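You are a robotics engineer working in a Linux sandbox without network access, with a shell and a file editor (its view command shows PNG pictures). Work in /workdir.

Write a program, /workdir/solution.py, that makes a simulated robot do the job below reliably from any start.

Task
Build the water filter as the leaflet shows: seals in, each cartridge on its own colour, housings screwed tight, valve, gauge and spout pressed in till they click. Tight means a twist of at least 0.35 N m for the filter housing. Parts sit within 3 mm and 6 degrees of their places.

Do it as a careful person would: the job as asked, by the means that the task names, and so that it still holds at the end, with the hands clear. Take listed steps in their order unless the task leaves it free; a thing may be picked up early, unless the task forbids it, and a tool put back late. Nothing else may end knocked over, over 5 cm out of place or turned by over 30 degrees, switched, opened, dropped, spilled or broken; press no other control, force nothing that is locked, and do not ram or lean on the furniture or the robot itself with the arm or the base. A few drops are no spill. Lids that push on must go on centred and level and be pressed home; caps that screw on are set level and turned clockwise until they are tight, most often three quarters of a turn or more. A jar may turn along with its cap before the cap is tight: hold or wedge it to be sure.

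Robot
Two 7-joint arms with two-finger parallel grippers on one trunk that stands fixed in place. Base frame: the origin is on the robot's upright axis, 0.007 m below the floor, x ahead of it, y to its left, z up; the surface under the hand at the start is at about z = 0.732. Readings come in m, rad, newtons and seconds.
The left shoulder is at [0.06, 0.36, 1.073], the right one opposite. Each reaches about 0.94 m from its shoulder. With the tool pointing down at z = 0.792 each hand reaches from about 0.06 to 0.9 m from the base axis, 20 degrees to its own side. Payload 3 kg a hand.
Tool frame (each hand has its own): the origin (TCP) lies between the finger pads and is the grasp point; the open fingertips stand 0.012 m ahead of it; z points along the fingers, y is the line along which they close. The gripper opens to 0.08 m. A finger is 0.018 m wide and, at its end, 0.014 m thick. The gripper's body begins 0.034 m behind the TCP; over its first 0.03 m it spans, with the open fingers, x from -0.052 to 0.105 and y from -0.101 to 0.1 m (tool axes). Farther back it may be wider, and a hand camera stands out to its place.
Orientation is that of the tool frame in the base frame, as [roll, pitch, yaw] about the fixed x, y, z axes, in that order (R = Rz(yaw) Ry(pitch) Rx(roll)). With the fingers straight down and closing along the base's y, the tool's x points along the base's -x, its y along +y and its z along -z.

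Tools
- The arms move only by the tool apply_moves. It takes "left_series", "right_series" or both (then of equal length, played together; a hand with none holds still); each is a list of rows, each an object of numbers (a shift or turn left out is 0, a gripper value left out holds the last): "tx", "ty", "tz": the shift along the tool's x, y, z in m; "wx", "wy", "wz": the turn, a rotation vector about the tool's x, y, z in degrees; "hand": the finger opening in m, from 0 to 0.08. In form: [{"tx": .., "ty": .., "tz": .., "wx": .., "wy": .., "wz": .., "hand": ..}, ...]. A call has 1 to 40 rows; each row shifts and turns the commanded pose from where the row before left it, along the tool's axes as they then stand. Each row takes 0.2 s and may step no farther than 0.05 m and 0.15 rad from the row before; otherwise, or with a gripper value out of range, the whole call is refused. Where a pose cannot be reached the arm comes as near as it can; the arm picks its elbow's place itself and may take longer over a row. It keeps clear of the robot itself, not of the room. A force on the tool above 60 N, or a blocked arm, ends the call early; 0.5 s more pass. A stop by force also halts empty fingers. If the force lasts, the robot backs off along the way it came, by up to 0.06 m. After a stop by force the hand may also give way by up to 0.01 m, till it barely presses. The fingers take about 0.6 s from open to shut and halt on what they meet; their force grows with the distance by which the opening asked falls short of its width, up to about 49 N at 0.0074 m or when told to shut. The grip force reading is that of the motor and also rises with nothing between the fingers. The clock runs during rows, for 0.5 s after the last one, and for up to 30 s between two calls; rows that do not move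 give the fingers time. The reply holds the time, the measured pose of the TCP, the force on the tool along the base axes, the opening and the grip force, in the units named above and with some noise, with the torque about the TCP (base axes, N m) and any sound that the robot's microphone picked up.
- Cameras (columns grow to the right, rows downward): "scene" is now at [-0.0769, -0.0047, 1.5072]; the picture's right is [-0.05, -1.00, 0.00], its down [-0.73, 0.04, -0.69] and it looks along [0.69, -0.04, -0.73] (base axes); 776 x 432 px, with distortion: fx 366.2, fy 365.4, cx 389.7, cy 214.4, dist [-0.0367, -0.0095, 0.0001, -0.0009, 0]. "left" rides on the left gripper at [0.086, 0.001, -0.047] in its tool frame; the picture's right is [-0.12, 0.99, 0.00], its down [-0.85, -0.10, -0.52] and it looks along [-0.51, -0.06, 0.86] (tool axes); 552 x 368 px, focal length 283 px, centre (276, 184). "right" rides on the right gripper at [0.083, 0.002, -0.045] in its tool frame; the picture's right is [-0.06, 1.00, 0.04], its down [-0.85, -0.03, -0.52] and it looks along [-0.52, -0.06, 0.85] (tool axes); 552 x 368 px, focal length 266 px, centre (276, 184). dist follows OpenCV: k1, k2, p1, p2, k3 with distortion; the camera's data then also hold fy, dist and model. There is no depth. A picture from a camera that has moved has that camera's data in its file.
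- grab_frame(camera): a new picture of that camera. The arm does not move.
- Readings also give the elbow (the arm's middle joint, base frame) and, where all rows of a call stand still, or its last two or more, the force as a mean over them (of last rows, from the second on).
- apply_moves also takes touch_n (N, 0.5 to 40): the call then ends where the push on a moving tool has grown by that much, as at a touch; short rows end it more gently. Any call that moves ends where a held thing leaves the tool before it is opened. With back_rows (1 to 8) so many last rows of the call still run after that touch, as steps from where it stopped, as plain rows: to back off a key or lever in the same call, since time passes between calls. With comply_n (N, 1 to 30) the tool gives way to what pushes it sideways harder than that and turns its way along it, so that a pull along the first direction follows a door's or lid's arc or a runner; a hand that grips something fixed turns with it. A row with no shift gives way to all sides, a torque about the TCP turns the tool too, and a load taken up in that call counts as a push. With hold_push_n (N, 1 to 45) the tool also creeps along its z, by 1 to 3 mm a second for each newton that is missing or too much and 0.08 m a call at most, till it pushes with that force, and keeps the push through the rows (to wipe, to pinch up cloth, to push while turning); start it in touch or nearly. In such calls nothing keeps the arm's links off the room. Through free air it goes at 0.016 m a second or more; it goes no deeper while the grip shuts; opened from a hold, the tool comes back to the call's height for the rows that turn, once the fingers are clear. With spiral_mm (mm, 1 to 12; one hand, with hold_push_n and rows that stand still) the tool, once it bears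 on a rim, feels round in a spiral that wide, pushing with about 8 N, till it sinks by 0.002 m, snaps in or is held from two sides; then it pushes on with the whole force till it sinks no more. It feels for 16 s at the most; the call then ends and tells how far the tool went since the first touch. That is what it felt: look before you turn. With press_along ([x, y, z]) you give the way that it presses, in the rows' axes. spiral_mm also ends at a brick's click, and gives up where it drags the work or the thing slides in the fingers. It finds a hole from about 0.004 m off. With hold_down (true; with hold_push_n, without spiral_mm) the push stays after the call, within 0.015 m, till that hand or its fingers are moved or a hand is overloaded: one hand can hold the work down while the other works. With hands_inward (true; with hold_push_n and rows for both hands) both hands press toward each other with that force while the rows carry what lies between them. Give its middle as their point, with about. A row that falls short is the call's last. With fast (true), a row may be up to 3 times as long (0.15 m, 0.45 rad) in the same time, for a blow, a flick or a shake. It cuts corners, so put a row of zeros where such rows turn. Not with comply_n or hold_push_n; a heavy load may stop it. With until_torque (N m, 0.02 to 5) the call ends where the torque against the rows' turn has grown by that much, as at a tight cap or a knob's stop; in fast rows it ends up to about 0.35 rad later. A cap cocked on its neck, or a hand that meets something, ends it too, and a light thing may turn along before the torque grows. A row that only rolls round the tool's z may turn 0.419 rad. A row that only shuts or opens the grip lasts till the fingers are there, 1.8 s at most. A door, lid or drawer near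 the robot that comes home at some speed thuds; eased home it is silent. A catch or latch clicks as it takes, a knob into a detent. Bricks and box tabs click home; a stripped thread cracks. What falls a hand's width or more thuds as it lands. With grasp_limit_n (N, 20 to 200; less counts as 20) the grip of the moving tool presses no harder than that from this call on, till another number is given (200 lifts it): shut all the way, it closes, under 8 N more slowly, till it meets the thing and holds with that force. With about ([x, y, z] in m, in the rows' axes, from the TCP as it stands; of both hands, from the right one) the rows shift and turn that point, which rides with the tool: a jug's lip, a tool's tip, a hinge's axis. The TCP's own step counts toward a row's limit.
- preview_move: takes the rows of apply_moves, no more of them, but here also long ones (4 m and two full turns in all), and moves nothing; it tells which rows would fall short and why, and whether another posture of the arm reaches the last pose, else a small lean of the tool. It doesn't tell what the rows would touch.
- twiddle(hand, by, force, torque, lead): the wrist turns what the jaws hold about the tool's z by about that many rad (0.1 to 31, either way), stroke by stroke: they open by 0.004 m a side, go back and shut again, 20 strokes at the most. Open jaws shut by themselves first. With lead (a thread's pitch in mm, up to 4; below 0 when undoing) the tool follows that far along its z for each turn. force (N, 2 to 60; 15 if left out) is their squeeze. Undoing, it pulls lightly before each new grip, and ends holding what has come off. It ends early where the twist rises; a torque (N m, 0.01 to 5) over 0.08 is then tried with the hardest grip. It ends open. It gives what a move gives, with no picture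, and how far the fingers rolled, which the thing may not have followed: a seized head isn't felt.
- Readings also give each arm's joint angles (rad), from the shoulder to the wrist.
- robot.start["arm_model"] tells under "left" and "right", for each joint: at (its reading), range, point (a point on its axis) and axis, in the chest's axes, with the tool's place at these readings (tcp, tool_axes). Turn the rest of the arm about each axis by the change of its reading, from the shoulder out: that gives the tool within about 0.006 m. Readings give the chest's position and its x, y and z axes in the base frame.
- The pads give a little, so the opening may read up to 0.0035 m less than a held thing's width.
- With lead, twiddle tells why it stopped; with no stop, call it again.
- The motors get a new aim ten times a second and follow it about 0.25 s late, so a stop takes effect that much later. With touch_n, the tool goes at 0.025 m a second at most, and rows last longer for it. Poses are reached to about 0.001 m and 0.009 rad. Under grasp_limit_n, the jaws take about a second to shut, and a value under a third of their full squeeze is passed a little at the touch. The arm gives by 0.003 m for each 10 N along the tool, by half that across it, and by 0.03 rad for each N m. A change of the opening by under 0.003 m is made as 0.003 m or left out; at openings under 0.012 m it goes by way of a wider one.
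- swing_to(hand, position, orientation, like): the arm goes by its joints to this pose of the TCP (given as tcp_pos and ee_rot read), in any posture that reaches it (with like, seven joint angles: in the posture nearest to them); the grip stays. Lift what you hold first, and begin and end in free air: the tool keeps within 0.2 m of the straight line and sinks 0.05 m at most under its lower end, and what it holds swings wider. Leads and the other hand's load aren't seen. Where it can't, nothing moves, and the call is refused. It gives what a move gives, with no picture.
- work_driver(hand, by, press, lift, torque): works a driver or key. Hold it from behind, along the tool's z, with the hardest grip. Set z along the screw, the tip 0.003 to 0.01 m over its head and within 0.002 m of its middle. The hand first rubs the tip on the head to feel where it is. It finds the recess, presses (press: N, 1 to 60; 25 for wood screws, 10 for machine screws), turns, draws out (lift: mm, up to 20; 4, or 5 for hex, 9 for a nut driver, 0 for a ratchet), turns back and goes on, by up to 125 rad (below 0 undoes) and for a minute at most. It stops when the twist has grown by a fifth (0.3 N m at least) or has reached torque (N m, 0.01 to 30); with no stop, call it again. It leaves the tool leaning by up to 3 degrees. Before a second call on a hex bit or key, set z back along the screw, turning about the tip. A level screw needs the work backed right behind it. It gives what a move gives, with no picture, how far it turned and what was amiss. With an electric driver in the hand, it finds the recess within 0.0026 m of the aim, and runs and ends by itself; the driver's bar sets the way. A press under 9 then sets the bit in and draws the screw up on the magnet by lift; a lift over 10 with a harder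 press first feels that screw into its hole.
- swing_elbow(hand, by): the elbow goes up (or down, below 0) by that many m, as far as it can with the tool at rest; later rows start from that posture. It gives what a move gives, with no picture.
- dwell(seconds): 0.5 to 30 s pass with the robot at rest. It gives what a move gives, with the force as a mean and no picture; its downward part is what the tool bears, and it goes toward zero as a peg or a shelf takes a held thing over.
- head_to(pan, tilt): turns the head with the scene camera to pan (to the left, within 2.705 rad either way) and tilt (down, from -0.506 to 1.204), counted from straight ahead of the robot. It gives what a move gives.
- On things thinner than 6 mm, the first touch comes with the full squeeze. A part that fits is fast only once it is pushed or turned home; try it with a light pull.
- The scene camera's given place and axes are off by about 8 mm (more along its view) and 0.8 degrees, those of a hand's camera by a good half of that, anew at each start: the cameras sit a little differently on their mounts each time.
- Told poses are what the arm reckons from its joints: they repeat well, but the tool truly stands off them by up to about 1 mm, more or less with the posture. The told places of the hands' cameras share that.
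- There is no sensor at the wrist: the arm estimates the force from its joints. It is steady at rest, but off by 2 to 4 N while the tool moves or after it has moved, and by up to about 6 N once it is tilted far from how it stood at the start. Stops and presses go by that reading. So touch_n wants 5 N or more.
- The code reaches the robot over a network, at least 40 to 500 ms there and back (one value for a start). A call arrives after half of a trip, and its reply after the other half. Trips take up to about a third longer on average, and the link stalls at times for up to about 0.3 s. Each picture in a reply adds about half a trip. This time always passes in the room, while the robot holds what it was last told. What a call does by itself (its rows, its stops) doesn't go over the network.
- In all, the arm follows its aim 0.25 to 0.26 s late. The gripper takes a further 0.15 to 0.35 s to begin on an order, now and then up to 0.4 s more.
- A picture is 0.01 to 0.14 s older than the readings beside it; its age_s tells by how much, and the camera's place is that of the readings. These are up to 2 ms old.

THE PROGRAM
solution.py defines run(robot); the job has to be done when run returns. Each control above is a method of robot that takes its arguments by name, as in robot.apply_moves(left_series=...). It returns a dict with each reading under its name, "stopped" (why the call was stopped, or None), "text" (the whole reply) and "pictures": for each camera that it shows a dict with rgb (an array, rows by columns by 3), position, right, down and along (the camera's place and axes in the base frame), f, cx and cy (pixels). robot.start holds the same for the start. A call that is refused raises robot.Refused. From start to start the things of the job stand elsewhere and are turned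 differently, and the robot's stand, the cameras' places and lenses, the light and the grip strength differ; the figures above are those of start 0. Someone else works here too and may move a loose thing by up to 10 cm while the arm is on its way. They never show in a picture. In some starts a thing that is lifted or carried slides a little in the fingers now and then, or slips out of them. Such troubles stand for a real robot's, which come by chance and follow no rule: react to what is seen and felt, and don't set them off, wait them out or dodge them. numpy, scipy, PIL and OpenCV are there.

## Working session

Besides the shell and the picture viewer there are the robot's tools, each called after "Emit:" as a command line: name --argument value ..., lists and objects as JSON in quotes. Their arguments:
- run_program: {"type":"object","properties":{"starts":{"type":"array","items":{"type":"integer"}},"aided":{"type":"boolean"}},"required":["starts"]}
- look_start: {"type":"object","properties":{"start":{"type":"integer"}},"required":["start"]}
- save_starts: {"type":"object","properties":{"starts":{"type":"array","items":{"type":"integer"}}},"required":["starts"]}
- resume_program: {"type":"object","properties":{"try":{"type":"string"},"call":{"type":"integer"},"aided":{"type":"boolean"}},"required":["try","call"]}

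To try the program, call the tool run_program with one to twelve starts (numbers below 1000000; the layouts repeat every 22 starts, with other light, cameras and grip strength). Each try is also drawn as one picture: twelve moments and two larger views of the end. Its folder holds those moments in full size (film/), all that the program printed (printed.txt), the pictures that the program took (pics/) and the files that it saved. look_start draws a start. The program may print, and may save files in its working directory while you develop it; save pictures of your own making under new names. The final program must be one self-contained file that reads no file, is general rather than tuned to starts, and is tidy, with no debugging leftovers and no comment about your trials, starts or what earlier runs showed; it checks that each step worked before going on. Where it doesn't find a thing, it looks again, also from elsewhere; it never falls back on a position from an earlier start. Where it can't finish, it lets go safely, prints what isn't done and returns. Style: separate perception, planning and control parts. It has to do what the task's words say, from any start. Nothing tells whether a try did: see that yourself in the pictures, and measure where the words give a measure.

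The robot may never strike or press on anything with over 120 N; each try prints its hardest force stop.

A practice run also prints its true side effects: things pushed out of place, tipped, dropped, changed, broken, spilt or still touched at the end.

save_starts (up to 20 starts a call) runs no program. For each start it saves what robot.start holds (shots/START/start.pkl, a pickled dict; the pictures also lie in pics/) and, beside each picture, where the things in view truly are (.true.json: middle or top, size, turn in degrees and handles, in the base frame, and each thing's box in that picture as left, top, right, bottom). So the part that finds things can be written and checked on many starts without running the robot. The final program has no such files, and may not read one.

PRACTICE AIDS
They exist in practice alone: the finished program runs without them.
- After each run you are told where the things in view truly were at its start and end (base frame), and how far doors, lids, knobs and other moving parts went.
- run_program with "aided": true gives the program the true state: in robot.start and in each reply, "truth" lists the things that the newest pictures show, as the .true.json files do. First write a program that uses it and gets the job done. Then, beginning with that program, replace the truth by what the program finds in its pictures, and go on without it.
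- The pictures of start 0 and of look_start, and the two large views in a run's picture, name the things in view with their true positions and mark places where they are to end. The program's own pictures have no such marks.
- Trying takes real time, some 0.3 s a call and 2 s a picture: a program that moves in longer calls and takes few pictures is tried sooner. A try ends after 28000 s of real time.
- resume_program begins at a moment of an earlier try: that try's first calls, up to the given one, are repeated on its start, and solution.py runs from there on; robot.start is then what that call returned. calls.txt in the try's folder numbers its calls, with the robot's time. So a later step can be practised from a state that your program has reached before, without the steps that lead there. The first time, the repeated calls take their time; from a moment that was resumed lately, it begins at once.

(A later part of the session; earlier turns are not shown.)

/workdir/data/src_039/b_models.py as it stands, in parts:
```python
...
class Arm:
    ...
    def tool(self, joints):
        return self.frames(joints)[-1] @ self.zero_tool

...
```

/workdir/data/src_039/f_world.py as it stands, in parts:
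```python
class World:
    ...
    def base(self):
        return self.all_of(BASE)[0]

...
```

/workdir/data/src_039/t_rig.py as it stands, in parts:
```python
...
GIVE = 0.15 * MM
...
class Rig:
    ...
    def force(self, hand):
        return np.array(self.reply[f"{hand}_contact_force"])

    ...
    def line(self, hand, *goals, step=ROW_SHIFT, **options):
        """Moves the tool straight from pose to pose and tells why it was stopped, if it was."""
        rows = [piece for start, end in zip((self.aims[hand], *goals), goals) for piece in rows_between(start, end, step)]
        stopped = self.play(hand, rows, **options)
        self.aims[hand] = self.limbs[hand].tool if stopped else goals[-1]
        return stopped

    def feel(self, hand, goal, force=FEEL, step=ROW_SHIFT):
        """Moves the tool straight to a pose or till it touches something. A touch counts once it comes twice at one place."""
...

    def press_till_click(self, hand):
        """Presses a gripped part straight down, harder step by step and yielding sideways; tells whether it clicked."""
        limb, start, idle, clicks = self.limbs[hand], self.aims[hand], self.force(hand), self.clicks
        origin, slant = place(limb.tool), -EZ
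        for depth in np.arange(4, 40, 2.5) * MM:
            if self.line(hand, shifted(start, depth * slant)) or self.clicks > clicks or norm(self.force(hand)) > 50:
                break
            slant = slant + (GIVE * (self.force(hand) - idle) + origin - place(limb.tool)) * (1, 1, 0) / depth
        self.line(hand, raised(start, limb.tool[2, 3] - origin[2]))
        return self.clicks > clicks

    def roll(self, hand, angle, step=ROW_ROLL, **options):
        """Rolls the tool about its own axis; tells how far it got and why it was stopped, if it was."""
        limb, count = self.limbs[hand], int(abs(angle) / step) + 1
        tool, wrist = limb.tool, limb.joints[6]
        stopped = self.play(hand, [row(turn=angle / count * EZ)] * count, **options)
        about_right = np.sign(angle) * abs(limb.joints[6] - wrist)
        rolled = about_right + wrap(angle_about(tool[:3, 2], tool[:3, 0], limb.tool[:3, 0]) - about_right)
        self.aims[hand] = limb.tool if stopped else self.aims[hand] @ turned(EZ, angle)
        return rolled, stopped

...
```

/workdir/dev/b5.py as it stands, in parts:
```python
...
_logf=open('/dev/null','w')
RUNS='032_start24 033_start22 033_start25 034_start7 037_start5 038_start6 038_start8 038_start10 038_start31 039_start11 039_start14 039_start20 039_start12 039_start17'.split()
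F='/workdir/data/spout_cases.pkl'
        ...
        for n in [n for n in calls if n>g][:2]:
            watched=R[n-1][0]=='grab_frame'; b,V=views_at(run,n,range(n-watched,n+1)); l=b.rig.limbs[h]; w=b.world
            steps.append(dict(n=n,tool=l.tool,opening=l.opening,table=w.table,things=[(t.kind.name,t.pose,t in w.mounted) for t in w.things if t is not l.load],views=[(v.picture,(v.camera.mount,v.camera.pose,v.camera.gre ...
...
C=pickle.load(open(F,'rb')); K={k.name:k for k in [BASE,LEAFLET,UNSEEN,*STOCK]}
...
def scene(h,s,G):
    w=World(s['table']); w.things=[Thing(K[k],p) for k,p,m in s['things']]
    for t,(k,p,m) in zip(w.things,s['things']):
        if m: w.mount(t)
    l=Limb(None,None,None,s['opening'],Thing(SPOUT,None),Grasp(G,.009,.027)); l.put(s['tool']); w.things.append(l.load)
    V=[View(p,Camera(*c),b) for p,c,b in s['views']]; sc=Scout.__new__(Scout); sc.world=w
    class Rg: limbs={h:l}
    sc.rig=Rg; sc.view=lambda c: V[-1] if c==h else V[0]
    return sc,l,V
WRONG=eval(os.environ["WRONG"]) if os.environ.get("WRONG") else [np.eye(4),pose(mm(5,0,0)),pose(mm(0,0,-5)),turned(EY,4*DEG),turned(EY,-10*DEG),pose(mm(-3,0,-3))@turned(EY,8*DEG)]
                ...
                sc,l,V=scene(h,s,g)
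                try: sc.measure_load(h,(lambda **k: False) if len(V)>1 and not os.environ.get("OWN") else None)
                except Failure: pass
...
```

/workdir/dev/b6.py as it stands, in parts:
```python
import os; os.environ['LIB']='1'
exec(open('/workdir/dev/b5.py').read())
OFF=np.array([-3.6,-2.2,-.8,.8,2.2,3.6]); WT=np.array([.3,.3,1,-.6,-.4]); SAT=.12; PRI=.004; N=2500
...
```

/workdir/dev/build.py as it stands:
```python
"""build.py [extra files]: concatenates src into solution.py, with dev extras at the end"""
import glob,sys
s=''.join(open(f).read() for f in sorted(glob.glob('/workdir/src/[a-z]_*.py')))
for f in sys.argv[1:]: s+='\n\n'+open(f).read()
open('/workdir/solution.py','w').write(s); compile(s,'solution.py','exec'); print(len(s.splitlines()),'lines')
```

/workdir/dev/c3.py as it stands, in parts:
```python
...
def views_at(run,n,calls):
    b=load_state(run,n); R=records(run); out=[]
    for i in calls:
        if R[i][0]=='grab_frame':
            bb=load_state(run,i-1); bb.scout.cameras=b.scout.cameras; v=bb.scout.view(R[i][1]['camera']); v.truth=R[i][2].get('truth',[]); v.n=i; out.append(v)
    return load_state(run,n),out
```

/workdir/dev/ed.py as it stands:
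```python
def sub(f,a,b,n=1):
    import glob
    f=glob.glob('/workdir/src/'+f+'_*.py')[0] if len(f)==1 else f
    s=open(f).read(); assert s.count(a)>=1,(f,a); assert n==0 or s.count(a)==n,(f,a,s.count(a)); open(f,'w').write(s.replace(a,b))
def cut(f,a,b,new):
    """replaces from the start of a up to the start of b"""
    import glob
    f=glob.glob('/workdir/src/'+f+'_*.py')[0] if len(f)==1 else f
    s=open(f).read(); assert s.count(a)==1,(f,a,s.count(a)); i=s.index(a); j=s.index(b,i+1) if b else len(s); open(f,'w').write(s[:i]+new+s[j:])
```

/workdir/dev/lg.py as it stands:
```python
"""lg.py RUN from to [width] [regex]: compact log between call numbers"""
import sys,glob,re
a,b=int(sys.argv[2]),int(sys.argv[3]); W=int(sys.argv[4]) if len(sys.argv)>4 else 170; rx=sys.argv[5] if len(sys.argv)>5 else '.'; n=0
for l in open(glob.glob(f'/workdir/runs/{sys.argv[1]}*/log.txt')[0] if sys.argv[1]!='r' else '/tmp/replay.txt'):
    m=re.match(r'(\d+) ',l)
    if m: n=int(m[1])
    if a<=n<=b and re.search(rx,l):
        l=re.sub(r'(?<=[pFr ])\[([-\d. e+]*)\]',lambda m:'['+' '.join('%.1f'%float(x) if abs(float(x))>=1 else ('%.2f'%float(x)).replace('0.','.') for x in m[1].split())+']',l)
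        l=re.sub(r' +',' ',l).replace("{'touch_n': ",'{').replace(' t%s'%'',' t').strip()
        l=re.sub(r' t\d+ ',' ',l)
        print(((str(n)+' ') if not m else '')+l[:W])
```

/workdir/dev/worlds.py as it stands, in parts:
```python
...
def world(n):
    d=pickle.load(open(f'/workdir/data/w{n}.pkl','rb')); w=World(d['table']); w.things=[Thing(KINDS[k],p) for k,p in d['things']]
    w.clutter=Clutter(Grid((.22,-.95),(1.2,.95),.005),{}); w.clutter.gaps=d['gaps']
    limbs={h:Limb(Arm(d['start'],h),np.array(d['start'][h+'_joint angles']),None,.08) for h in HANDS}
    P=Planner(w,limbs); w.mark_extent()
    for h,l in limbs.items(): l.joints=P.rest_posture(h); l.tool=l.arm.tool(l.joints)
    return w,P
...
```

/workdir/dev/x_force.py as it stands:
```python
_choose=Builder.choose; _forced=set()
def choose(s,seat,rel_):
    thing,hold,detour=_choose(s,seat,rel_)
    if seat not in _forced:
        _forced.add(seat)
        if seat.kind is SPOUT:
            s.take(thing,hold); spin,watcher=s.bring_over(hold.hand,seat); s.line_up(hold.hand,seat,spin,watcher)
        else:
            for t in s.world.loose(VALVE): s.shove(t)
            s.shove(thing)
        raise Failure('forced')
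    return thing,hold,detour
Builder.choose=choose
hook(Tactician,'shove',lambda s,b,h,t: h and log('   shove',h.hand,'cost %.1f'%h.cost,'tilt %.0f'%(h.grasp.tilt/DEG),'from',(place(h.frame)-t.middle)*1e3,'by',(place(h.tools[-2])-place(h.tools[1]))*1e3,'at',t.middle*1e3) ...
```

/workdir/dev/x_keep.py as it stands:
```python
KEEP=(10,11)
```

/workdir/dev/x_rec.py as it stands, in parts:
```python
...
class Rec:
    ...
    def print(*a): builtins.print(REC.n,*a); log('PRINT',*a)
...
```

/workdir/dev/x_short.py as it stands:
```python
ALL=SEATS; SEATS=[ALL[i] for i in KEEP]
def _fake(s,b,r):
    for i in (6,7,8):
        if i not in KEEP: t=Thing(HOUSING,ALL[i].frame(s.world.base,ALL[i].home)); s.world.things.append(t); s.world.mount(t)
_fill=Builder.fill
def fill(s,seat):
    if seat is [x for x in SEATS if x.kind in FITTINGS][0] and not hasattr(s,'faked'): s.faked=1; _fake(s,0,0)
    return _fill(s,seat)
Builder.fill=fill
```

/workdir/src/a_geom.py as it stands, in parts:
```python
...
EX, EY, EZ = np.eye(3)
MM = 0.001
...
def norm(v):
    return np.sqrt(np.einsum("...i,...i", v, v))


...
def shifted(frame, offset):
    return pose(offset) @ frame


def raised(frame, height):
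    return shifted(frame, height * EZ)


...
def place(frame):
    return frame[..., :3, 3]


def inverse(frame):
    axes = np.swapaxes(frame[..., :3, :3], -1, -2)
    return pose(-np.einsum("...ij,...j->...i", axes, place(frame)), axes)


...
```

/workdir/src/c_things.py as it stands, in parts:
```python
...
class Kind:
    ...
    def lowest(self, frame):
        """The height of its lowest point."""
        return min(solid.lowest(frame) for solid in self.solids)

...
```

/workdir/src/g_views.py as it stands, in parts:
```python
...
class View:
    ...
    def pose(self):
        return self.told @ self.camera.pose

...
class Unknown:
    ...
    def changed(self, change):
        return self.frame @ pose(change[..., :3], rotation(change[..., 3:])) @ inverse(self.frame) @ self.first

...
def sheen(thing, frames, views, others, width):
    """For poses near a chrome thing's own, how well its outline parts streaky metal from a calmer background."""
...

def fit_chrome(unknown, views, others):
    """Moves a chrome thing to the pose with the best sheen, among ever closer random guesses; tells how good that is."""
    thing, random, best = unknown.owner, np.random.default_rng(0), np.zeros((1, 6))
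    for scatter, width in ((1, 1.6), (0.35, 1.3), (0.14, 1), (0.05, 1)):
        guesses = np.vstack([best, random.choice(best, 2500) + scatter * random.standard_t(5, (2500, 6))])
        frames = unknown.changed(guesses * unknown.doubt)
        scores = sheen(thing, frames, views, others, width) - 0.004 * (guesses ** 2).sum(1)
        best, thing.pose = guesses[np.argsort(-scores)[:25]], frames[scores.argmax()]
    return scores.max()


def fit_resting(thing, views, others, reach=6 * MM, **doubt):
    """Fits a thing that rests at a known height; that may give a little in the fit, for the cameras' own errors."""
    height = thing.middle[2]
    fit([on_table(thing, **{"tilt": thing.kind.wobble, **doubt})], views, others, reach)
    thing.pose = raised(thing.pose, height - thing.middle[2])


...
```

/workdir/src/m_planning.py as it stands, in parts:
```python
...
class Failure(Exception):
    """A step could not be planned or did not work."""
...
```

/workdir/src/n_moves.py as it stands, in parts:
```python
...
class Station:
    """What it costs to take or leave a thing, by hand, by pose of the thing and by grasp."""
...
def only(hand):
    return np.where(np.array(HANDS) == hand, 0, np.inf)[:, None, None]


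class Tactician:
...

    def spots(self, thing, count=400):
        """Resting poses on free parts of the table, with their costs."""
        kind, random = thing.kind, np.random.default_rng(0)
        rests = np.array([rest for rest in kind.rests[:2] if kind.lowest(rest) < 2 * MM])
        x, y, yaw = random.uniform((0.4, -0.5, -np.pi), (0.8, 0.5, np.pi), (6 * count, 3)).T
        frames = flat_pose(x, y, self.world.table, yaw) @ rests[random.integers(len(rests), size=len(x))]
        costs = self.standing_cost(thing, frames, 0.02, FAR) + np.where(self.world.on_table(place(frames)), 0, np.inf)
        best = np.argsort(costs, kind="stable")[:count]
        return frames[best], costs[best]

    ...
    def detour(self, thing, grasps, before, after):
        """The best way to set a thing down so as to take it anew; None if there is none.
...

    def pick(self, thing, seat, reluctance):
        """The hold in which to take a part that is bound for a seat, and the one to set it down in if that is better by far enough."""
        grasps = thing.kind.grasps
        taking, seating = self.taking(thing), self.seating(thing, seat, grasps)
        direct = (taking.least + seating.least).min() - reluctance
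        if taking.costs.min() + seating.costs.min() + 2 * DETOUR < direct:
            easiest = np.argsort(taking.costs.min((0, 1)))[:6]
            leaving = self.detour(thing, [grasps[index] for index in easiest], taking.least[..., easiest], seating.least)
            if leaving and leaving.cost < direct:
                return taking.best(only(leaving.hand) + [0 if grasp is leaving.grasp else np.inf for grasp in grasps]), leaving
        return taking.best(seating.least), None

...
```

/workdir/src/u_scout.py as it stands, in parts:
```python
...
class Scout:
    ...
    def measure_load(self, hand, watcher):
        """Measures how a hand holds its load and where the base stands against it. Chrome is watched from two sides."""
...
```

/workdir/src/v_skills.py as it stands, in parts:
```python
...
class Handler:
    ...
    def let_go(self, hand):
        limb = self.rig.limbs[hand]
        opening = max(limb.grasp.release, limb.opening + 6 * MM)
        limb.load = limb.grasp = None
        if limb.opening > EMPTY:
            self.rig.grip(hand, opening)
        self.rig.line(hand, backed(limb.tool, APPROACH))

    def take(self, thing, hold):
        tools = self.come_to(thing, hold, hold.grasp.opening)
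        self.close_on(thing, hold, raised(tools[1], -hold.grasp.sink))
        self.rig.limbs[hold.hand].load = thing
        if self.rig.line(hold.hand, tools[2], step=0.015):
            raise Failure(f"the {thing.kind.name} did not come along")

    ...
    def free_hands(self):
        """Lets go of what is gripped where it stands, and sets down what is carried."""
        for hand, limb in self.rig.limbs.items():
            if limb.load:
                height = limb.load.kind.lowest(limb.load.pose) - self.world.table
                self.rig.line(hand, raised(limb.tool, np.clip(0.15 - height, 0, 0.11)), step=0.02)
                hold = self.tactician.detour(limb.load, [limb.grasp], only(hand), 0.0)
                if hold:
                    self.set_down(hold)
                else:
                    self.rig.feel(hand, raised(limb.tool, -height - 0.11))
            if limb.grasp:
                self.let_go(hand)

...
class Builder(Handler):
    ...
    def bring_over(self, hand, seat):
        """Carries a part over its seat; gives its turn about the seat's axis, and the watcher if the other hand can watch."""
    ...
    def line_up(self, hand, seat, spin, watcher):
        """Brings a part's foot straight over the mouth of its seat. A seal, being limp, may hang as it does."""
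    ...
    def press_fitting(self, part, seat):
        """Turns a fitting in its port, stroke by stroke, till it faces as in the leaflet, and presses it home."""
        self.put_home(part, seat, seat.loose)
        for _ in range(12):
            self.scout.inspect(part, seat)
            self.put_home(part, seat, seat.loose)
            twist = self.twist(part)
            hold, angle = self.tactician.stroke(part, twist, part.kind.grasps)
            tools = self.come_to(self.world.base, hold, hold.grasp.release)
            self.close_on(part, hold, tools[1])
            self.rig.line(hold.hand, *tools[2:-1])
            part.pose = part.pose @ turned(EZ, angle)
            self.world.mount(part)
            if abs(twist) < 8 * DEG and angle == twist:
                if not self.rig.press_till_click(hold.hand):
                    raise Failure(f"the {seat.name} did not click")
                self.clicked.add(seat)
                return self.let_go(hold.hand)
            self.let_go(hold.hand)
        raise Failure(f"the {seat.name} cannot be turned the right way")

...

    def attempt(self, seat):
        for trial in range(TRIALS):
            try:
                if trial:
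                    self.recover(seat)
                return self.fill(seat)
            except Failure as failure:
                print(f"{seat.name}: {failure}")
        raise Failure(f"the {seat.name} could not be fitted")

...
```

```bash
cd /workdir && python dev/lg.py 040_start17 195 294 250 | grep -v "pic\|swing\|found\|refresh base" | cut -c1-250
```

```text
195 r grip 42 p[632.6 228.0 791.5] F[-2.0 .90 -.20] T[ 0.05 -0.33 0.19] w42.1
196 r rows2 p[611.9 225.8 847.8] F[-2.5 -.40 -.50] T[ 0.17 -0.37 0.16] w42.1
200 refresh gauge moved [-.48 -.36 .47] 0.5deg sup 0.71 like 0.85 [-42.8 -44.4 28.5] r[-.46 -.26 .18] TE [.67 .41 -.30] yaw -85.0 tilt 0
200 ===== spout
208 relocate spout moved [-.99 -1.6 .00] 0.2deg TE [.68 1.5 .02] yaw -69.0 tilt 3
209 r grip 27 p[816.3 -206.8 908.8] F[-2.9 .90 .60] T[ 0.12 -0.03 -0.04] w27.3
212 refresh spout moved [.79 1.5 .00] 0.6deg sup 0.29 like 0.62 TE [-.13 -.00 .00] yaw -69.0 tilt 3
213 r rows5 {8.0} p[896.3 -69.0 845.3] F[-2.6 -.40 .70] T[ 0.05 -0.17 0.3 ] w27.3
214 r grip 0 p[896.3 -69.0 845.7] F[-2.5 .20 1.0] T[-0.04 -0.2 0.27] w8.8
215 r rows5 p[896.3 -69.7 915.3] F[-4.0 1.5 -1.4] T[-0.08 -0.22 0.09] w8.8
224 load slid [-1.9 .25 .95] r[2.3 .94 -.64] in base [113.9 -43.3 162.8] r[1.3 .62 1.9] sup [.26 .34 .18 .58 .67 .67] d [.22 .33 .22] TE [.11 .08 1.4] yaw -84.0 tilt 0 | base 7 -0.04 0.65] yaw -84.0 tilt 0
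225 r rows4 {12.0} p[650.3 70.5 890.3] F[-2.4 .70 .40] T[ 0.03 -0.28 0.37] w8.8
231 load slid [-.13 -.63 1.3] r[-1.4 -.52 .51] in base [115.1 -44.4 47.9] r[-.80 -.32 -1.3] sup [.26 .15 .29 .67 .72 .55] d [.37 .39 .22] TE [-.20 .11 2.9] yaw -86.0 tilt 2 | base 0.01 0.65] yaw -84.0 tilt 0
231 PRINT spout: forced
232 r rows6 p[649.5 70.0 991.9] F[-1.4 .60 -1.5] T[ 0.12 -0.4 0.25] w8.8
233 r rows4 {8.0} p[649.5 70.4 867.5] F[-2.2 -.70 .80] T[ 0.19 -0.31 0.3 ] w8.8 ['heard: snap', "stopped in row 4 (right hand): F changed by as much as was asked; the commanded pose now lies on the row's line, as far along as the tool got"]
234 r rows1 {8.0} p[649.2 70.4 867.5] F[-2.3 -1.3 -.30] T[ 0.25 -0.43 0.36] w8.8 ["stopped in row 1 (right hand): F changed by as much as was asked; the commanded pose now lies on the row's line, as far along as the tool got"]
235 r grip 17 p[649.4 69.9 867.5] F[-1.9 .00 -.10] T[ 0.1 -0.22 0.38] w16.9
236 r rows2 p[614.8 87.6 912.8] F[-3.4 .50 -.60] T[ 0.09 -0.57 0.23] w16.9
268 in_seat 0.23 [115.2 -42.1 26.9] r[1.5 .25 .14] TE [-.83 .91 1.1] yaw -86.0 tilt 0
268 ===== spout
271 refresh spout moved [-.47 .20 -.00] 2.1deg sup 0.41 like 0.75 [115.3 -44.1 29.8] r[-.41 -.38 -1.9] TE [-.51 .14 -2.1] yaw -86.0 tilt 0
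271 stroke 0.03 of 0.03 left tilt 0 w9 cost 0.4
272 l grip 17 p[300.0 500.0 1166.8] F[2.1 -3.2 -1.6] T[0.37 0.24 0.18] w16.6
278 l rows5 {8.0} p[648.0 70.5 884.1] F[-.30 -2.1 -.10] T[0.21 0.01 0.26] w16.6
279 l grip 0 p[648.2 70.5 884.0] F[.60 -2.3 -.10] T[ 0.21 -0.01 0.25] w9.1
280 l rows1 p[648.2 70.5 884.0] F[.40 -1.8 -.60] T[ 0.25 -0.02 -0.08] w9.1
281 l rows1 p[648.2 70.4 884.0] F[-2.6 -.50 6.9] T[0.26 0.02 0.08] w9.1
282 l rows1 p[648.2 70.5 884.0] F[-.60 -1.9 9.4] T[0.29 0.04 0.19] w9.1
283 l rows1 p[648.2 70.5 884.0] F[-2.6 -.80 15.1] T[0.29 0.04 0.22] w9.1
284 l rows1 p[648.2 70.5 884.0] F[-.40 -2.3 17.4] T[0.32 0.09 0.26] w9.1
285 l rows1 p[648.2 70.4 883.9] F[.20 -1.4 22.1] T[0.32 0.11 0.27] w9.1
286 l rows1 p[648.2 70.5 883.9] F[-.30 -2.5 25.6] T[0.32 0.12 0.3 ] w9.1
287 l rows1 p[648.2 70.4 883.9] F[.40 -1.5 30.6] T[0.32 0.15 0.31] w9.1
288 l rows1 p[648.2 70.4 883.9] F[-1.0 -.80 34.1] T[0.32 0.14 0.29] w9.1
289 l rows1 p[648.2 70.4 883.8] F[.90 -2.1 38.7] T[0.37 0.15 0.28] w9.1
290 l rows1 p[648.2 70.4 883.8] F[-.50 -1.3 42.3] T[0.32 0.15 0.31] w9.1
291 l rows1 p[648.1 70.4 883.8] F[2.0 -2.6 47.0] T[0.27 0.18 0.32] w9.1
292 l rows1 p[648.2 70.4 883.8] F[.20 -1.5 50.5] T[0.25 0.19 0.31] w9.1
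293 l rows1 p[648.2 70.4 883.8] F[1.6 -2.9 .60] T[-0.21 -0.38 0.26] w9.1
293 PRINT spout: the spout did not click
294 l grip 17 p[648.0 71.2 883.8] F[-.70 -.60 .50] T[ 0.13 -0.17 0.26] w16.9
```

```bash
cd /workdir && python dev/lg.py 040_start4 50 345 230 'PRINT|=====|in_seat|relocate|pick|left the|load slid|shove|heard|stroke' | cut -c1-200; python dev/lg.py 040_start12 50 345 230 'PRINT|=====|in_seat|relocate|pick|left the|load slid|shove|heard|stroke' | cut -c1-200
```

```text
52 ===== gauge
59 relocate gauge moved [.50 1.4 .00] 2.3deg TE [.31 -.30 .30] yaw -114.0 tilt 92
59 pick ['right tilt 66 w34 cost 6.8', None]
59 shove right cost 1.0 tilt 0 from [-48.1 -11.2 -5.6] by [43.9 8.3 .00] at [688.4 -448.1 740.7]
64 shove right cost 1.9 tilt 0 from [-43.1 -18.0 -.36] by [46.4 22.4 .00] at [507.4 -524.4 748.7]
69 PRINT gauge: forced
104 in_seat 0.06 [-41.4 -43.4 29.0] r[1.8 -4.0 -.01] TE [-85.9 -371.2 -34.4] yaw 135.0 tilt 92
110 relocate gauge moved [.19 -.64 .00] 2.2deg TE [-.10 1.0 -.70] yaw 135.0 tilt 92
110 ===== gauge
116 relocate gauge moved [-.21 .42 .00] 0.3deg TE [.10 .62 -.70] yaw 135.0 tilt 92
116 pick ['right tilt 90 w18 cost 1.1', 'right tilt 90 w18 cost 8.0']
134 relocate gauge moved [1.3 1.1 .00] 3.2deg TE [-.27 -.56 -1.6] yaw 92.0 tilt 65
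134 pick ['right tilt 20 w34 cost 0.7', None]
148 load slid [-3.5 -1.2 3.1] r[.48 -.42 -.18] in base [-41.7 -38.7 98.2] r[-.01 -.63 90.0] sup [.43 .50 .68 .77] d [.34 .12] TE [-4.0 .39 -.68] yaw 167.0 tilt 1 | base 0.51 0.05] yaw -89.0 tilt 0
151 load slid [.58 .00 -.27] r[-.06 .06 .04] in base [-42.6 -45.0 49.5] r[-.26 -.05 90.0] sup [.32 .53 .66 .80] d [.36 .12] TE [-3.1 -.07 -.95] yaw 167.0 tilt 0 | base 0.73 0.05] yaw -89.0 tilt 0
154 load slid [.15 -.05 -.52] r[.04 .00 .04] in base [-43.3 -44.6 48.5] r[.17 .22 90.0] sup [.38 .56 .67 .83] d [.36 .12] TE [-2.7 .25 -.98] yaw 167.0 tilt 0 | base 2 0.58 0.05] yaw -89.0 tilt 0
163 stroke 0.33 of 1.84 right tilt 20 w34 cost 6.2
176 stroke 0.27 of 1.50 right tilt 20 w34 cost 6.4
189 stroke 0.22 of 1.21 right tilt 20 w34 cost 6.0
202 stroke 0.28 of 1.01 right tilt 20 w34 cost 5.0
215 stroke 0.29 of 0.73 right tilt 20 w34 cost 4.6
228 stroke 0.24 of 0.44 right tilt 20 w34 cost 3.4
241 stroke 0.19 of 0.19 right tilt 20 w34 cost 0.5
254 stroke -0.00 of -0.00 right tilt 20 w34 cost 0.4
267 r rows1 p[617.5 -117.4 796.5] F[-.90 -1.0 30.7] T[ 0.13 0.27 -0.19] w33.3 ['heard: snap']
274 ===== spout
282 relocate spout moved [-.34 -.16 .00] 0.2deg TE [-.21 .18 -.59] yaw -103.0 tilt 3
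282 pick ['right tilt 0 w9 cost 0.3', None]
298 load slid [-1.1 -.52 .83] r[.23 .75 .99] in base [113.8 -45.3 163.8] r[-.41 .66 -1.2] sup [.30 .38 .31 .75 .54 .60] d [.19 .34 .20] TE [.65 1.6 .85] yaw -89.0 tilt 0 | base 5 -0.03 0.05] yaw -88.0
305 load slid [2.8 -.38 .83] r[-.16 -1.3 -.45] in base [115.5 -43.6 48.5] r[.40 -1.3 .66] sup [.30 .35 .31 .52 .74 .62] d [.38 .26 .20] TE [.98 -.69 .22] yaw -87.0 tilt 1 | base 2 -0.19 0.05] yaw -88.
305 PRINT spout: forced
307 r rows4 {8.0} p[622.0 -275.8 887.7] F[-.40 -3.8 -1.7] T[ 0.33 -0.15 -0.09] w9.0 ['heard: snap', "stopped in row 4 (right hand): F changed by as much as was asked; the commanded pose now lies on th
344 in_seat 0.28 [111.3 -45.8 31.1] r[-1.5 2.5 -.02] TE [.28 -.45 -2.4] yaw -87.0 tilt 0
344 ===== spout
50 ===== gauge
58 relocate gauge moved [-.03 -1.2 .00] 2.0deg TE [-.90 .31 -1.6] yaw -140.0 tilt 66
58 pick ['right tilt 54 w34 cost 0.3', 'right tilt 54 w34 cost 6.1']
58 shove right cost 1.3 tilt 20 from [44.7 -21.5 -4.7] by [-30.4 11.5 .00] at [658.2 -91.0 743.4]
64 shove right cost 2.1 tilt 0 from [-33.9 17.8 3.7] by [33.4 -14.7 .00] at [559.0 -272.9 748.1]
70 PRINT gauge: forced
106 in_seat 0.11 [-44.5 -44.5 32.4] r[-3.4 1.7 1.1] TE [164.2 -287.0 -41.5] yaw -123.0 tilt 66
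106 ===== gauge
112 relocate gauge moved [.39 -.18 .00] 2.2deg TE [-1.8 .13 -.55] yaw -123.0 tilt 66
112 pick ['right tilt 54 w34 cost 4.9', None]
129 load slid [.12 -.59 1.9] r[3.2 3.4 2.7] in base [-46.7 -40.0 98.8] r[-.97 5.2 -74.1] sup [.55 .88 .71 .69] d [.26 .13] TE [-.06 -.72 .11] yaw -141.0 tilt 0 | base 0.32 0.35] yaw -93.0 tilt 0
132 load slid [.19 .01 -.25] r[.34 -.21 .24] in base [-43.7 -44.8 49.4] r[-.85 .33 -74.8] sup [.64 .88 .70 .69] d [.27 .13] TE [-.14 -1.3 -.52] yaw -142.0 tilt 5 | base 0.26 0.35] yaw -93.0 tilt 0
135 load slid [.00 -.01 -.03] r[.17 -.31 .16] in base [-43.4 -44.4 49.6] r[-.51 .11 -74.8] sup [.64 .88 .71 .69] d [.27 .13] TE [.39 -1.2 -.72] yaw -142.0 tilt 5 | base 0.12 0.35] yaw -93.0 tilt 0
144 stroke 0.56 of 0.74 right tilt 20 w34 cost 4.0
157 stroke 0.19 of 0.19 right tilt 20 w34 cost 1.0
170 stroke 0.00 of 0.00 right tilt 20 w34 cost 1.0
181 r rows1 p[407.2 2.5 800.0] F[1.0 4.1 23.6] T[-0.42 -0.07 0.1 ] w33.0 ['heard: snap']
189 ===== spout
197 relocate spout moved [2.0 -1.7 .00] 8.0deg TE [-.08 1.1 -1.3] yaw -90.0 tilt 3
197 pick ['right tilt 0 w9 cost 1.9', None]
218 load slid [3.4 -.25 1.0] r[.12 -1.5 -.15] in base [114.6 -45.0 164.4] r[-.24 -1.4 .41] sup [.26 .25 .37 .68 .53 .47] d [.22 .25 .19] TE [-.49 -1.2 -1.5] yaw -92.0 tilt 0 | base 5 -0.43 0.35] yaw -
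226 load slid [-3.8 -.02 -3.2] r[-.15 2.6 .10] in base [113.5 -44.3 52.3] r[-.07 2.2 -.12] sup [.22 .30 .31 .53 .60 .53] d [.29 .28 .18] TE [-.68 .59 -3.6] yaw -93.0 tilt 1 | base 7 -0.41 0.35] yaw -9
233 load slid [.62 -.06 2.1] r[-.03 -1.9 -.06] in base [119.0 -43.6 46.9] r[.14 -1.9 -.13] sup [.33 .23 .32 .61 .54 .51] d [.28 .29 .19] TE [-.47 1.4 -2.2] yaw -93.0 tilt 2 | base 4 -0.4 0.35] yaw -93
240 load slid [-1.4 .01 -4.3] r[.18 2.6 .58] in base [110.1 -44.0 53.2] r[.03 2.9 -.36] sup [.23 .26 .33 .54 .59 .54] d [.29 .27 .18] TE [.09 1.0 -5.1] yaw -93.0 tilt 1 | base 7 -0.45 0.35] yaw -93.0 
248 load slid [.96 -.02 2.3] r[-.24 -.40 -.72] in base [114.9 -43.6 47.0] r[.10 -.44 .79] sup [.27 .24 .33 .60 .53 .49] d [.28 .29 .18] TE [-.87 -.77 -3.6] yaw -92.0 tilt 2 | base 7 -0.57 0.35] yaw -9
248 PRINT spout: forced
290 in_seat 0.30 [113.6 -43.6 30.7] r[.31 1.6 2.5] TE [-.64 1.0 -1.3] yaw -92.0 tilt 0
290 ===== spout
296 stroke -0.00 of -0.00 left tilt 0 w9 cost 0.5
312 l rows1 p[399.8 -155.9 889.8] F[-2.0 1.5 40.2] T[ 0.15 -0.09 -0.03] w9.0 ['heard: snap']
320 PRINT The water filter is built.
320 PRINT real 751 cpu 179
```

```bash
cd /workdir/dev && rm ../data/spout_cases.pkl && python - <<'EOF'
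exec(open('/workdir/dev/ed.py').read())
f='/workdir/dev/b5.py'
sub(f,"039_start17'","039_start17 040_start4 040_start12 040_start17'")
sub(f,"watched=R[n-1][0]=='grab_frame'; b,V=views_at(run,n,range(n-watched,n+1));","watched=R[n-1][0]=='grab_frame'; b,V=views_at(run,n,range(n-watched,n+1) if run<'040' else [i for i in range(n-9,n+1) if R[i][0]=='grab_frame'][-3:]);")
sub(f,"sc.rig=Rg; sc.view=lambda c: V[-1] if c==h else V[0]","it=iter(V); sc.rig=Rg; sc.view=lambda c: V[-1] if c==h else next(it)")
sub(f,"(lambda **k: False)","(lambda **k: len(V)>2)")
EOF
cat > b7.py <<'EOF'
import os; os.environ['LIB']='1'
exec(open('/workdir/dev/b5.py').read())
_fc=fit_chrome
def fit_chrome(u,views,others):
    global OUT
    t=u.owner; d=u.doubt; u.doubt=d*(.2,1,.15,1,.08,1); a=_fc(u,views,others); pa=t.pose; t.pose=u.first; u.doubt=d; b=_fc(u,views,others); OUT=(a,b,pa,t.pose)
for run,h,G,steps in C[int(sys.argv[1])::2]:
  for s in steps:
    out=[]
    for W in (WRONG[0],WRONG[1],WRONG[2],WRONG[3]):
        sc,l,V=scene(h,s,G@inverse(W)); OUT=None; sc.measure_load(h,(lambda **k:len(V)>2) if len(V)>1 else None)
        if OUT: out.append('%2.0f %+3.0f '%(OUT[0]*100,(OUT[1]-OUT[0])*100)+' '.join('%4.1f,%4.1f'%tuple(place(G@inverse(l.tool)@p)[::2]*1e3) for p in OUT[2:]))
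    print(run[:3]+run[9:].rjust(3),'A' if G[0,0]<0 else 'F',len(V),' |'.join(out),flush=True)
EOF
export OMP_NUM_THREADS=1; LIB=1 python b5.py; (python b7.py 0 > /tmp/o1.txt 2>&1 & python b7.py 1 > /tmp/o2.txt 2>&1; wait; cat /tmp/o1.txt /tmp/o2.txt | sort)
```

```text
032 24 F 2 60  +4  1.4, 0.3  1.1,-0.8 |48 +14  0.4,-0.9  1.8,-1.7 |49 +14  0.9, 5.0  1.2,-0.4 |54  +8  1.7,-0.5  1.3,-0.2
032 24 F 2 70  +0  0.9,-0.3  0.9,-0.5 |58 +10 -0.2, 0.2  1.1,-0.1 |60  +6  1.5, 5.2  1.4,-0.7 |59 +10  2.2, 0.1  1.0,-0.5
033 22 F 2 63  +0 -0.9,-0.0 -0.7, 1.1 |52 +10 -0.6, 0.7 -1.3, 0.8 |55  +9 -0.9, 5.8 -0.6, 1.0 |52 +11  0.9, 0.7 -1.0, 0.9
033 22 F 2 69  +0 -0.6,-0.0 -0.5,-0.2 |54 +14 -0.6,-0.4 -0.5, 0.0 |56 +12 -0.3, 3.4 -0.2,-0.0 |54 +13  1.6, 0.9 -0.8,-0.2
033 25 F 2 67  +4  1.6,-0.6  1.7,-0.7 |57 +12  1.3, 0.0  2.1,-0.6 |59  +6  1.4, 4.1  1.7,-0.7 |58 +13  2.0,-0.3  1.9,-0.8
033 25 F 2 70  +3  1.3,-0.7  1.6,-1.1 |53 +20  1.1,-1.5  1.5,-1.0 |59 +11  1.2, 4.3  1.6,-1.1 |64  +8  1.6,-0.1  1.4,-0.9
034  7 F 2 67  -0 -0.6,-0.2 -0.9, 0.0 |57  +8 -0.9, 1.1 -0.6,-0.3 |59  +7 -0.1, 4.2  0.1, 0.1 |52 +14  1.4, 0.1 -1.2, 0.3
034  7 F 2 69  +1 -1.3,-0.2 -1.5, 0.8 |57 +12 -2.2, 2.2 -1.4, 0.6 |59 +11 -1.0, 3.9 -1.6, 0.8 |51 +18 -0.1, 0.3 -1.4, 0.7
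037  5 F 2 58  +1  0.0, 0.9 -1.6, 1.9 |53  +6  0.1, 0.1  0.1, 0.4 |52  +7 -2.2, 3.9 -1.2, 1.6 |48 +11  2.4, 0.4 -1.7, 1.9
037  5 F 2 62  -0  0.5, 0.0 -2.6, 0.2 |50 +11  0.2,-0.7  0.3,-0.1 |55  +6 -0.6, 5.5 -2.5, 0.4 |50 +12  1.5, 0.2 -2.6, 0.3
038  6 F 2 59  +1  0.6, 0.6  0.2, 1.2 |50  +8  0.5, 0.1  1.0, 0.8 |50  +9  1.0, 4.4  0.4, 1.3 |49 +10  1.9, 0.7  0.5, 0.8
038  6 F 2 64  -1  0.4, 0.9  0.4, 0.9 |47 +16  0.6, 0.1  0.8, 0.8 |57  +9  0.9, 4.3  0.5, 0.9 |54 +10  1.8,-0.4  0.3, 0.8
038  8 A 2 65  +0 -0.4, 0.6 -0.4, 1.0 |53 +12 -0.6, 0.7 -0.4, 1.1 |56  +9 -0.7, 4.1 -0.5, 0.7 |54 +12 -1.0, 0.8 -0.5, 1.0
038  8 A 2 67  +0 -0.1, 0.6 -0.0, 0.6 |54 +12  0.5,-0.4 -0.1, 0.6 |59  +7 -0.4, 4.6 -0.1, 0.2 |54 +13 -0.7, 0.4 -0.1, 0.6
038 10 A 2 69  +2  0.9, 0.9  1.1, 1.1 |62  +8  1.1, 0.6  1.5, 2.2 |67  +4  0.2, 4.1  1.3, 2.1 |56 +15 -0.9, 1.1  1.1, 1.3
038 10 A 2 72  +1  0.4, 0.1  1.1,-0.2 |65  +8  1.5, 0.0  1.0,-0.1 |65  +8 -0.3, 3.0  1.1,-0.1 |59 +14 -0.7, 0.4  1.1,-0.1
038 31 A 1 66  +3  1.3,-0.2 -0.4, 2.5 |65  +5 -1.3,-1.0  1.9,-2.0 |67  +2 -1.4, 3.8 -3.7, 2.7 |62  +6 -3.1, 1.4  1.2,-2.3
038 31 A 1 69  +0  1.2, 0.4  1.5, 0.5 |59 +10  1.7,-0.4 -0.7, 2.9 |66  +4 -2.0, 4.1 -0.6, 3.2 |57 +12 -1.4, 0.9  2.1,-0.5
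039 11 F 2 60  +0  0.8,-0.4  0.8,-0.3 |52  +7  0.5,-0.2  0.9,-0.6 |49 +10  0.9, 5.8  0.6,-0.3 |49 +12  1.8,-0.3  0.6,-0.4
039 11 F 2 73  -3  0.7,-0.2  0.4, 0.0 |60 +13 -0.2,-0.1  0.7,-0.1 |61  +8  0.7, 5.3  1.0,-0.2 |58 +14  1.9, 0.0  1.2,-0.2
039 12 F 2 
039 12 F 2 67  +3  2.5, 0.2  4.3, 3.8 |66  +5  2.4, 4.8  4.4, 3.8
039 14 F 2 68  +0  0.4,-0.4  0.4,-0.9 |56 +12  0.2,-0.2  0.4,-0.7 |59  +8  0.6, 4.9  0.6,-0.8 |57 +12  1.2,-0.1  0.6,-0.9
039 14 F 2 68  +2  0.9,-0.4  0.6,-1.2 |56 +13  0.6,-0.8  0.7,-1.0 |60  +8  0.8, 3.8  0.6,-1.2 |58 +11  1.3, 0.2  1.3,-1.6
039 17 F 2 43  +1  1.1, 0.5 -2.7, 5.6 |43  +2  1.7, 3.1 -1.5, 3.2 |42  +3 -2.7, 4.1 -7.0, 6.3 |43  +0  6.6, 0.0 -1.5, 4.4
039 17 F 2 45  +7  1.1, 0.8 -0.8, 3.1 |50  -0  3.0, 3.0 -2.3, 3.8 |47  +0 -3.8, 4.7  2.6, 3.2 |45  +4  7.0, 0.6  1.8, 2.9
039 20 A 2 74  +0  1.1, 0.4  1.3,-0.9 |61 +12  1.7, 0.3  1.2,-0.8 |67  +6 -0.0, 4.1  0.5, 0.2 |59 +14 -0.3, 0.3  1.4,-0.7
039 20 A 2 79  +0  1.3,-0.3  1.8,-0.3 |65 +14  2.4,-0.1  1.6,-0.5 |68 +11  1.0, 4.8  1.4,-0.6 |62 +18  0.8,-0.4  2.0,-0.5
040  4 A 3 66  +0 -0.3, 0.2 -0.3, 0.9 |61  +4 -0.1, 0.4 -0.1, 1.0 |55 +10 -0.3, 3.4  0.0, 0.4 |55 +10 -0.8, 0.6 -0.3, 1.0
040  4 A 3 68  -1 -0.4, 0.0 -0.3, 0.8 |62  +6 -0.2, 0.4 -0.4, 0.8 |63  +6 -0.7, 4.3 -0.2, 0.7 |58 +10 -4.6, 0.4 -0.4, 0.6
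040 12 A 3 65  +3  2.6, 0.8 -2.5, 7.3 |58  +9 -1.5, 0.1 -1.6, 6.9 |67  +3  1.5, 5.2 -1.3, 6.9 |58  +9 -4.9, 0.9 -1.2, 7.1
040 12 A 3 75  +2  1.2, 0.7  1.2, 0.9 |69  +8  1.5, 0.6  1.3, 0.9 |65 +11 -0.5, 4.6  1.2, 1.0 |60 +16 -0.8, 0.9  1.1, 0.9
040 17 F 3 41  +0  0.9, 0.5  2.7,-0.5 |36  +5  0.8, 3.0  1.6, 1.4 |37  +1 -5.5, 3.6 -12.8, 5.7 |39  +2  4.4, 0.1  2.4, 1.6
040 17 F 3 56  +0  0.7,-0.4  0.5,-0.5 |45 +11 -0.2, 3.3  1.1,-0.5 |44 +10  0.9, 3.8  0.8,-0.7 |50  +7  2.4,-0.2  0.7,-0.5
```

```bash
cd /workdir/dev && python - <<'EOF'
exec(open('/workdir/dev/ed.py').read())
cut('g','def fit_chrome(','def fit_resting(','''def fit_chrome(unknown, views, others):
    """Moves a held chrome thing to the pose with the best sheen, among ever closer random guesses.

    It counts as having slid between the pads only where that fits clearly better.
    """
    thing, random, best = unknown.owner, np.random.default_rng(0), np.zeros((1, 6))
    for scatter, width in ((1, 1.6), (0.35, 1.3), (0.14, 1), (0.05, 1)):
        seeds = np.vstack([best, np.zeros((5, 6))])
        guesses = np.vstack([best, random.choice(seeds, 3000) + scatter * random.standard_t(5, (3000, 6))])
        frames, squares = unknown.changed(guesses * unknown.doubt), guesses ** 2
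        scores = sheen(thing, frames, views, others, width) - 0.004 * squares.sum(1) - 0.04 * np.tanh(2 * squares[:, ::2].sum(1))
        best, thing.pose = guesses[np.argsort(-scores)[:25]], frames[scores.argmax()]


''')
EOF
export OMP_NUM_THREADS=1; (WRONG="[pose(mm(-8,0,0)),pose(mm(0,0,8)),turned(EY,22*DEG),turned(EY,-16*DEG),pose(mm(-3,0,6))@turned(EY,14*DEG)]" python b5.py > /tmp/o1.txt 2>&1 & python b5.py > /tmp/o2.txt 2>&1; wait; cat /tmp/o2.txt; tail -1 /tmp/o1.txt)
```

```text
032_start24  F 2   0.4 -1.5  0.3 |  1.1 -0.3 -2.1 |  1.0 -0.2 -0.6 |  0.8 -0.6 -0.4 |  1.0 -1.0 -0.0 |  0.3 -1.6  0.4
033_start22  F 2  -0.8  0.3  0.7 | -0.3 -0.3  0.6 | -0.7  0.4  0.7 | -0.6  0.0  0.5 | -0.6  0.1  0.6 | -1.0  0.4  0.5
033_start25  F 2   1.7 -0.0 -0.7 |  2.1  0.5 -0.8 |  1.8 -0.1 -0.6 |  2.0  0.3 -0.7 |  2.0  0.3 -0.7 |  1.8  0.4 -0.7
034_start7   F 2  -1.8  0.2  0.7 | -1.4  0.3 -0.1 | -1.2  0.4 -0.2 | -1.6  0.3  0.9 | -1.4  0.6  0.9 | -1.7  0.2  0.8
037_start5   F 2   0.8  0.8 -0.2 |  1.1  1.3 -0.5 | -3.1 -1.1  0.3 | -1.0 -0.0  0.2 | -3.0 -1.1  0.6 |  0.3  0.5  0.2
038_start6   F 2   0.9  0.6  0.2 |  1.0  1.0  0.1 |  1.0  0.6  0.2 |  0.8  0.2  0.1 |  1.2  0.1  0.3 |  0.8 -0.7  0.6
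038_start8   A 2  -0.1 -0.5  0.0 | -0.1 -0.5 -0.0 | -0.1 -0.5  0.1 | -0.2 -0.5  0.1 | -0.2 -0.6 -0.2 | -0.2 -0.6  0.0
038_start10  A 2   1.1 -0.2  0.8 |  1.2 -0.2  0.6 |  1.1 -0.2  0.7 |  1.2 -0.1  0.8 |  1.3 -0.1  0.3 |  1.2 -0.0  0.4
038_start31  A 1  -0.0 -0.6  1.1 |  1.6 -0.1 -2.1 | -0.8 -0.5  3.0 |  0.1 -0.6  0.9 | -0.2 -0.6  1.6 |  0.0 -0.6  1.3
039_start11  F 2   0.7  1.3  0.3 |  0.6  1.4  0.1 |  0.6  1.2  0.3 |  0.5  1.1  0.3 |-22.0  0.0  3.0 |  0.4  0.4  0.4
039_start14  F 2   0.7 -0.6 -1.0 |  0.6 -0.4 -0.9 |  0.6 -0.5 -1.0 |  0.6 -0.6 -0.9 |  0.4 -0.6 -0.9 |  0.5 -0.6 -0.9
039_start20  A 2   2.0  0.5 -1.5 |  1.8  0.4 -1.5 |  1.7  0.3 -1.4 |  1.8  0.3 -1.3 |  1.8  0.3 -1.4 |  1.9  0.3 -1.5
039_start12  F 2   3.1  1.3  0.4 |  4.8  0.0  1.8 |  3.7  1.4  4.7 |  9.0  0.0  0.8 |  1.5  1.3  2.8 | 14.2  0.0  3.9
039_start17  F 2   1.6  1.2  2.6 | -2.2  2.6  3.7 | -0.7  4.3  2.6 |  6.7  2.1 -2.0 | -4.6  3.0  5.2 |  1.2  2.0  3.7
040_start4   A 3  -0.3 -0.9 -0.7 |  0.0 -1.3  0.1 | -0.5 -1.4 -0.4 | -0.2 -1.4  0.2 | -0.5 -1.3 -0.4 | -0.5 -1.2 -0.5
040_start12  A 3   2.5 -0.2  1.1 | -0.1  0.0  2.3 |  3.2 -0.1  0.3 |  3.3  0.0  0.3 |  3.2 -0.0  0.3 |  3.2 -0.2  0.3
040_start17  F 3   1.4  2.7 -1.2 |  1.4  2.1 -0.8 |  1.2  2.8 -0.9 |  1.1  3.1 -1.0 |  1.3  1.6 -0.3 |  1.8  3.3  1.0
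x>2.5: [2 1 3 3 4 2] x>6: [0 0 0 2 1 1] z>3 [0 1 1 0 2 2]
x>2.5: [4 3 4 3 2] x>6: [1 1 1 1 2] z>3 [1 3 2 3 0]
```

```bash
cd /workdir && python - <<'EOF'
exec(open('/workdir/dev/ed.py').read())
sub('n','''    def spots(self, thing, count=400):
        """Resting poses on free parts of the table, with their costs."""
        kind, random = thing.kind, np.random.default_rng(0)
        rests = np.array([rest for rest in kind.rests[:2] if kind.lowest(rest) < 2 * MM])
''','''    def spots(self, thing, count=400, rests=()):
        """Poses on free parts of the table, in the given ways of resting or the usual ones, with their costs."""
        kind, random = thing.kind, np.random.default_rng(0)
        rests = np.array([rest for rest in rests or kind.rests[:2] if kind.lowest(rest) < 2 * MM])
''')
sub('n','''    def pick(self''','''    def unloading(self, hand):
        """A way to set down a hand's load so that it rests or, failing that, as it hangs; None if there is none."""
        load, grasps = self.planner.limbs[hand].load, [self.planner.limbs[hand].grasp]
        hanging = pose(axes=load.pose[:3, :3])
        frames, costs = self.spots(load, rests=[raised(hanging, -load.kind.lowest(hanging))])
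        return (self.detour(load, grasps, only(hand), 0.0)
                or Station(self.planner, load, frames, grasps, extra=costs[:, None] + only(hand), leaving=True).best())

    def pick(self''')
sub('v','''hold = self.tactician.detour(limb.load, [limb.grasp], only(hand), 0.0)''','''hold = self.tactician.unloading(hand)''')
sub('v','''self.rig.feel(hand, raised(limb.tool, -height - 0.11))''','''self.rig.feel(hand, raised(limb.tool, -height - 0.11), step=2 * MM)''')
cut('t','''    def press_till_click''','''    def roll(''','''    def press_till_click(self, hand):
        """Presses a gripped part straight down, harder step by step and yielding sideways, till it clicks or will not."""
        limb, start, idle, clicks = self.limbs[hand], self.aims[hand], self.force(hand), self.clicks
        origin, slant = place(limb.tool), -EZ
        for depth in np.arange(4, 40, 2.5) * MM:
            if self.line(hand, shifted(start, depth * slant)) or self.clicks > clicks or norm(self.force(hand)) > 50:
                break
            slant = slant + (GIVE * (self.force(hand) - idle) + origin - place(limb.tool)) * (1, 1, 0) / depth
        self.line(hand, raised(start, limb.tool[2, 3] - origin[2]))

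''')
sub('v','''                if not self.rig.press_till_click(hold.hand):
                    raise Failure(f"the {seat.name} did not click")
''','''                self.rig.press_till_click(hold.hand)
                if not self.rig.clicks:
                    raise Failure(f"the {seat.name} did not click")
''')
sub('v','''    def attempt(self, seat):
''','''    def attempt(self, seat):
        self.rig.clicks = 0
''')
sub('/workdir/dev/x_force.py','s.take(thing,hold); spin,watcher=s.bring_over(hold.hand,seat); s.line_up(hold.hand,seat,spin,watcher)','''s.take(thing,hold)
            if int(s.world.base.pose[0,3]*100)%2: s.let_go(hold.hand)''')
EOF
grep -h "heard" runs/03[2-9]*/log.txt | grep -o "heard: [a-z ,]*" | sort | uniq -c; echo "KEEP=(11,)" > dev/x_keep.py; python dev/build.py dev/x_rec.py dev/x_keep.py dev/x_short.py dev/x_force.py
```

```text
     37 heard: snap
2898 lines
```

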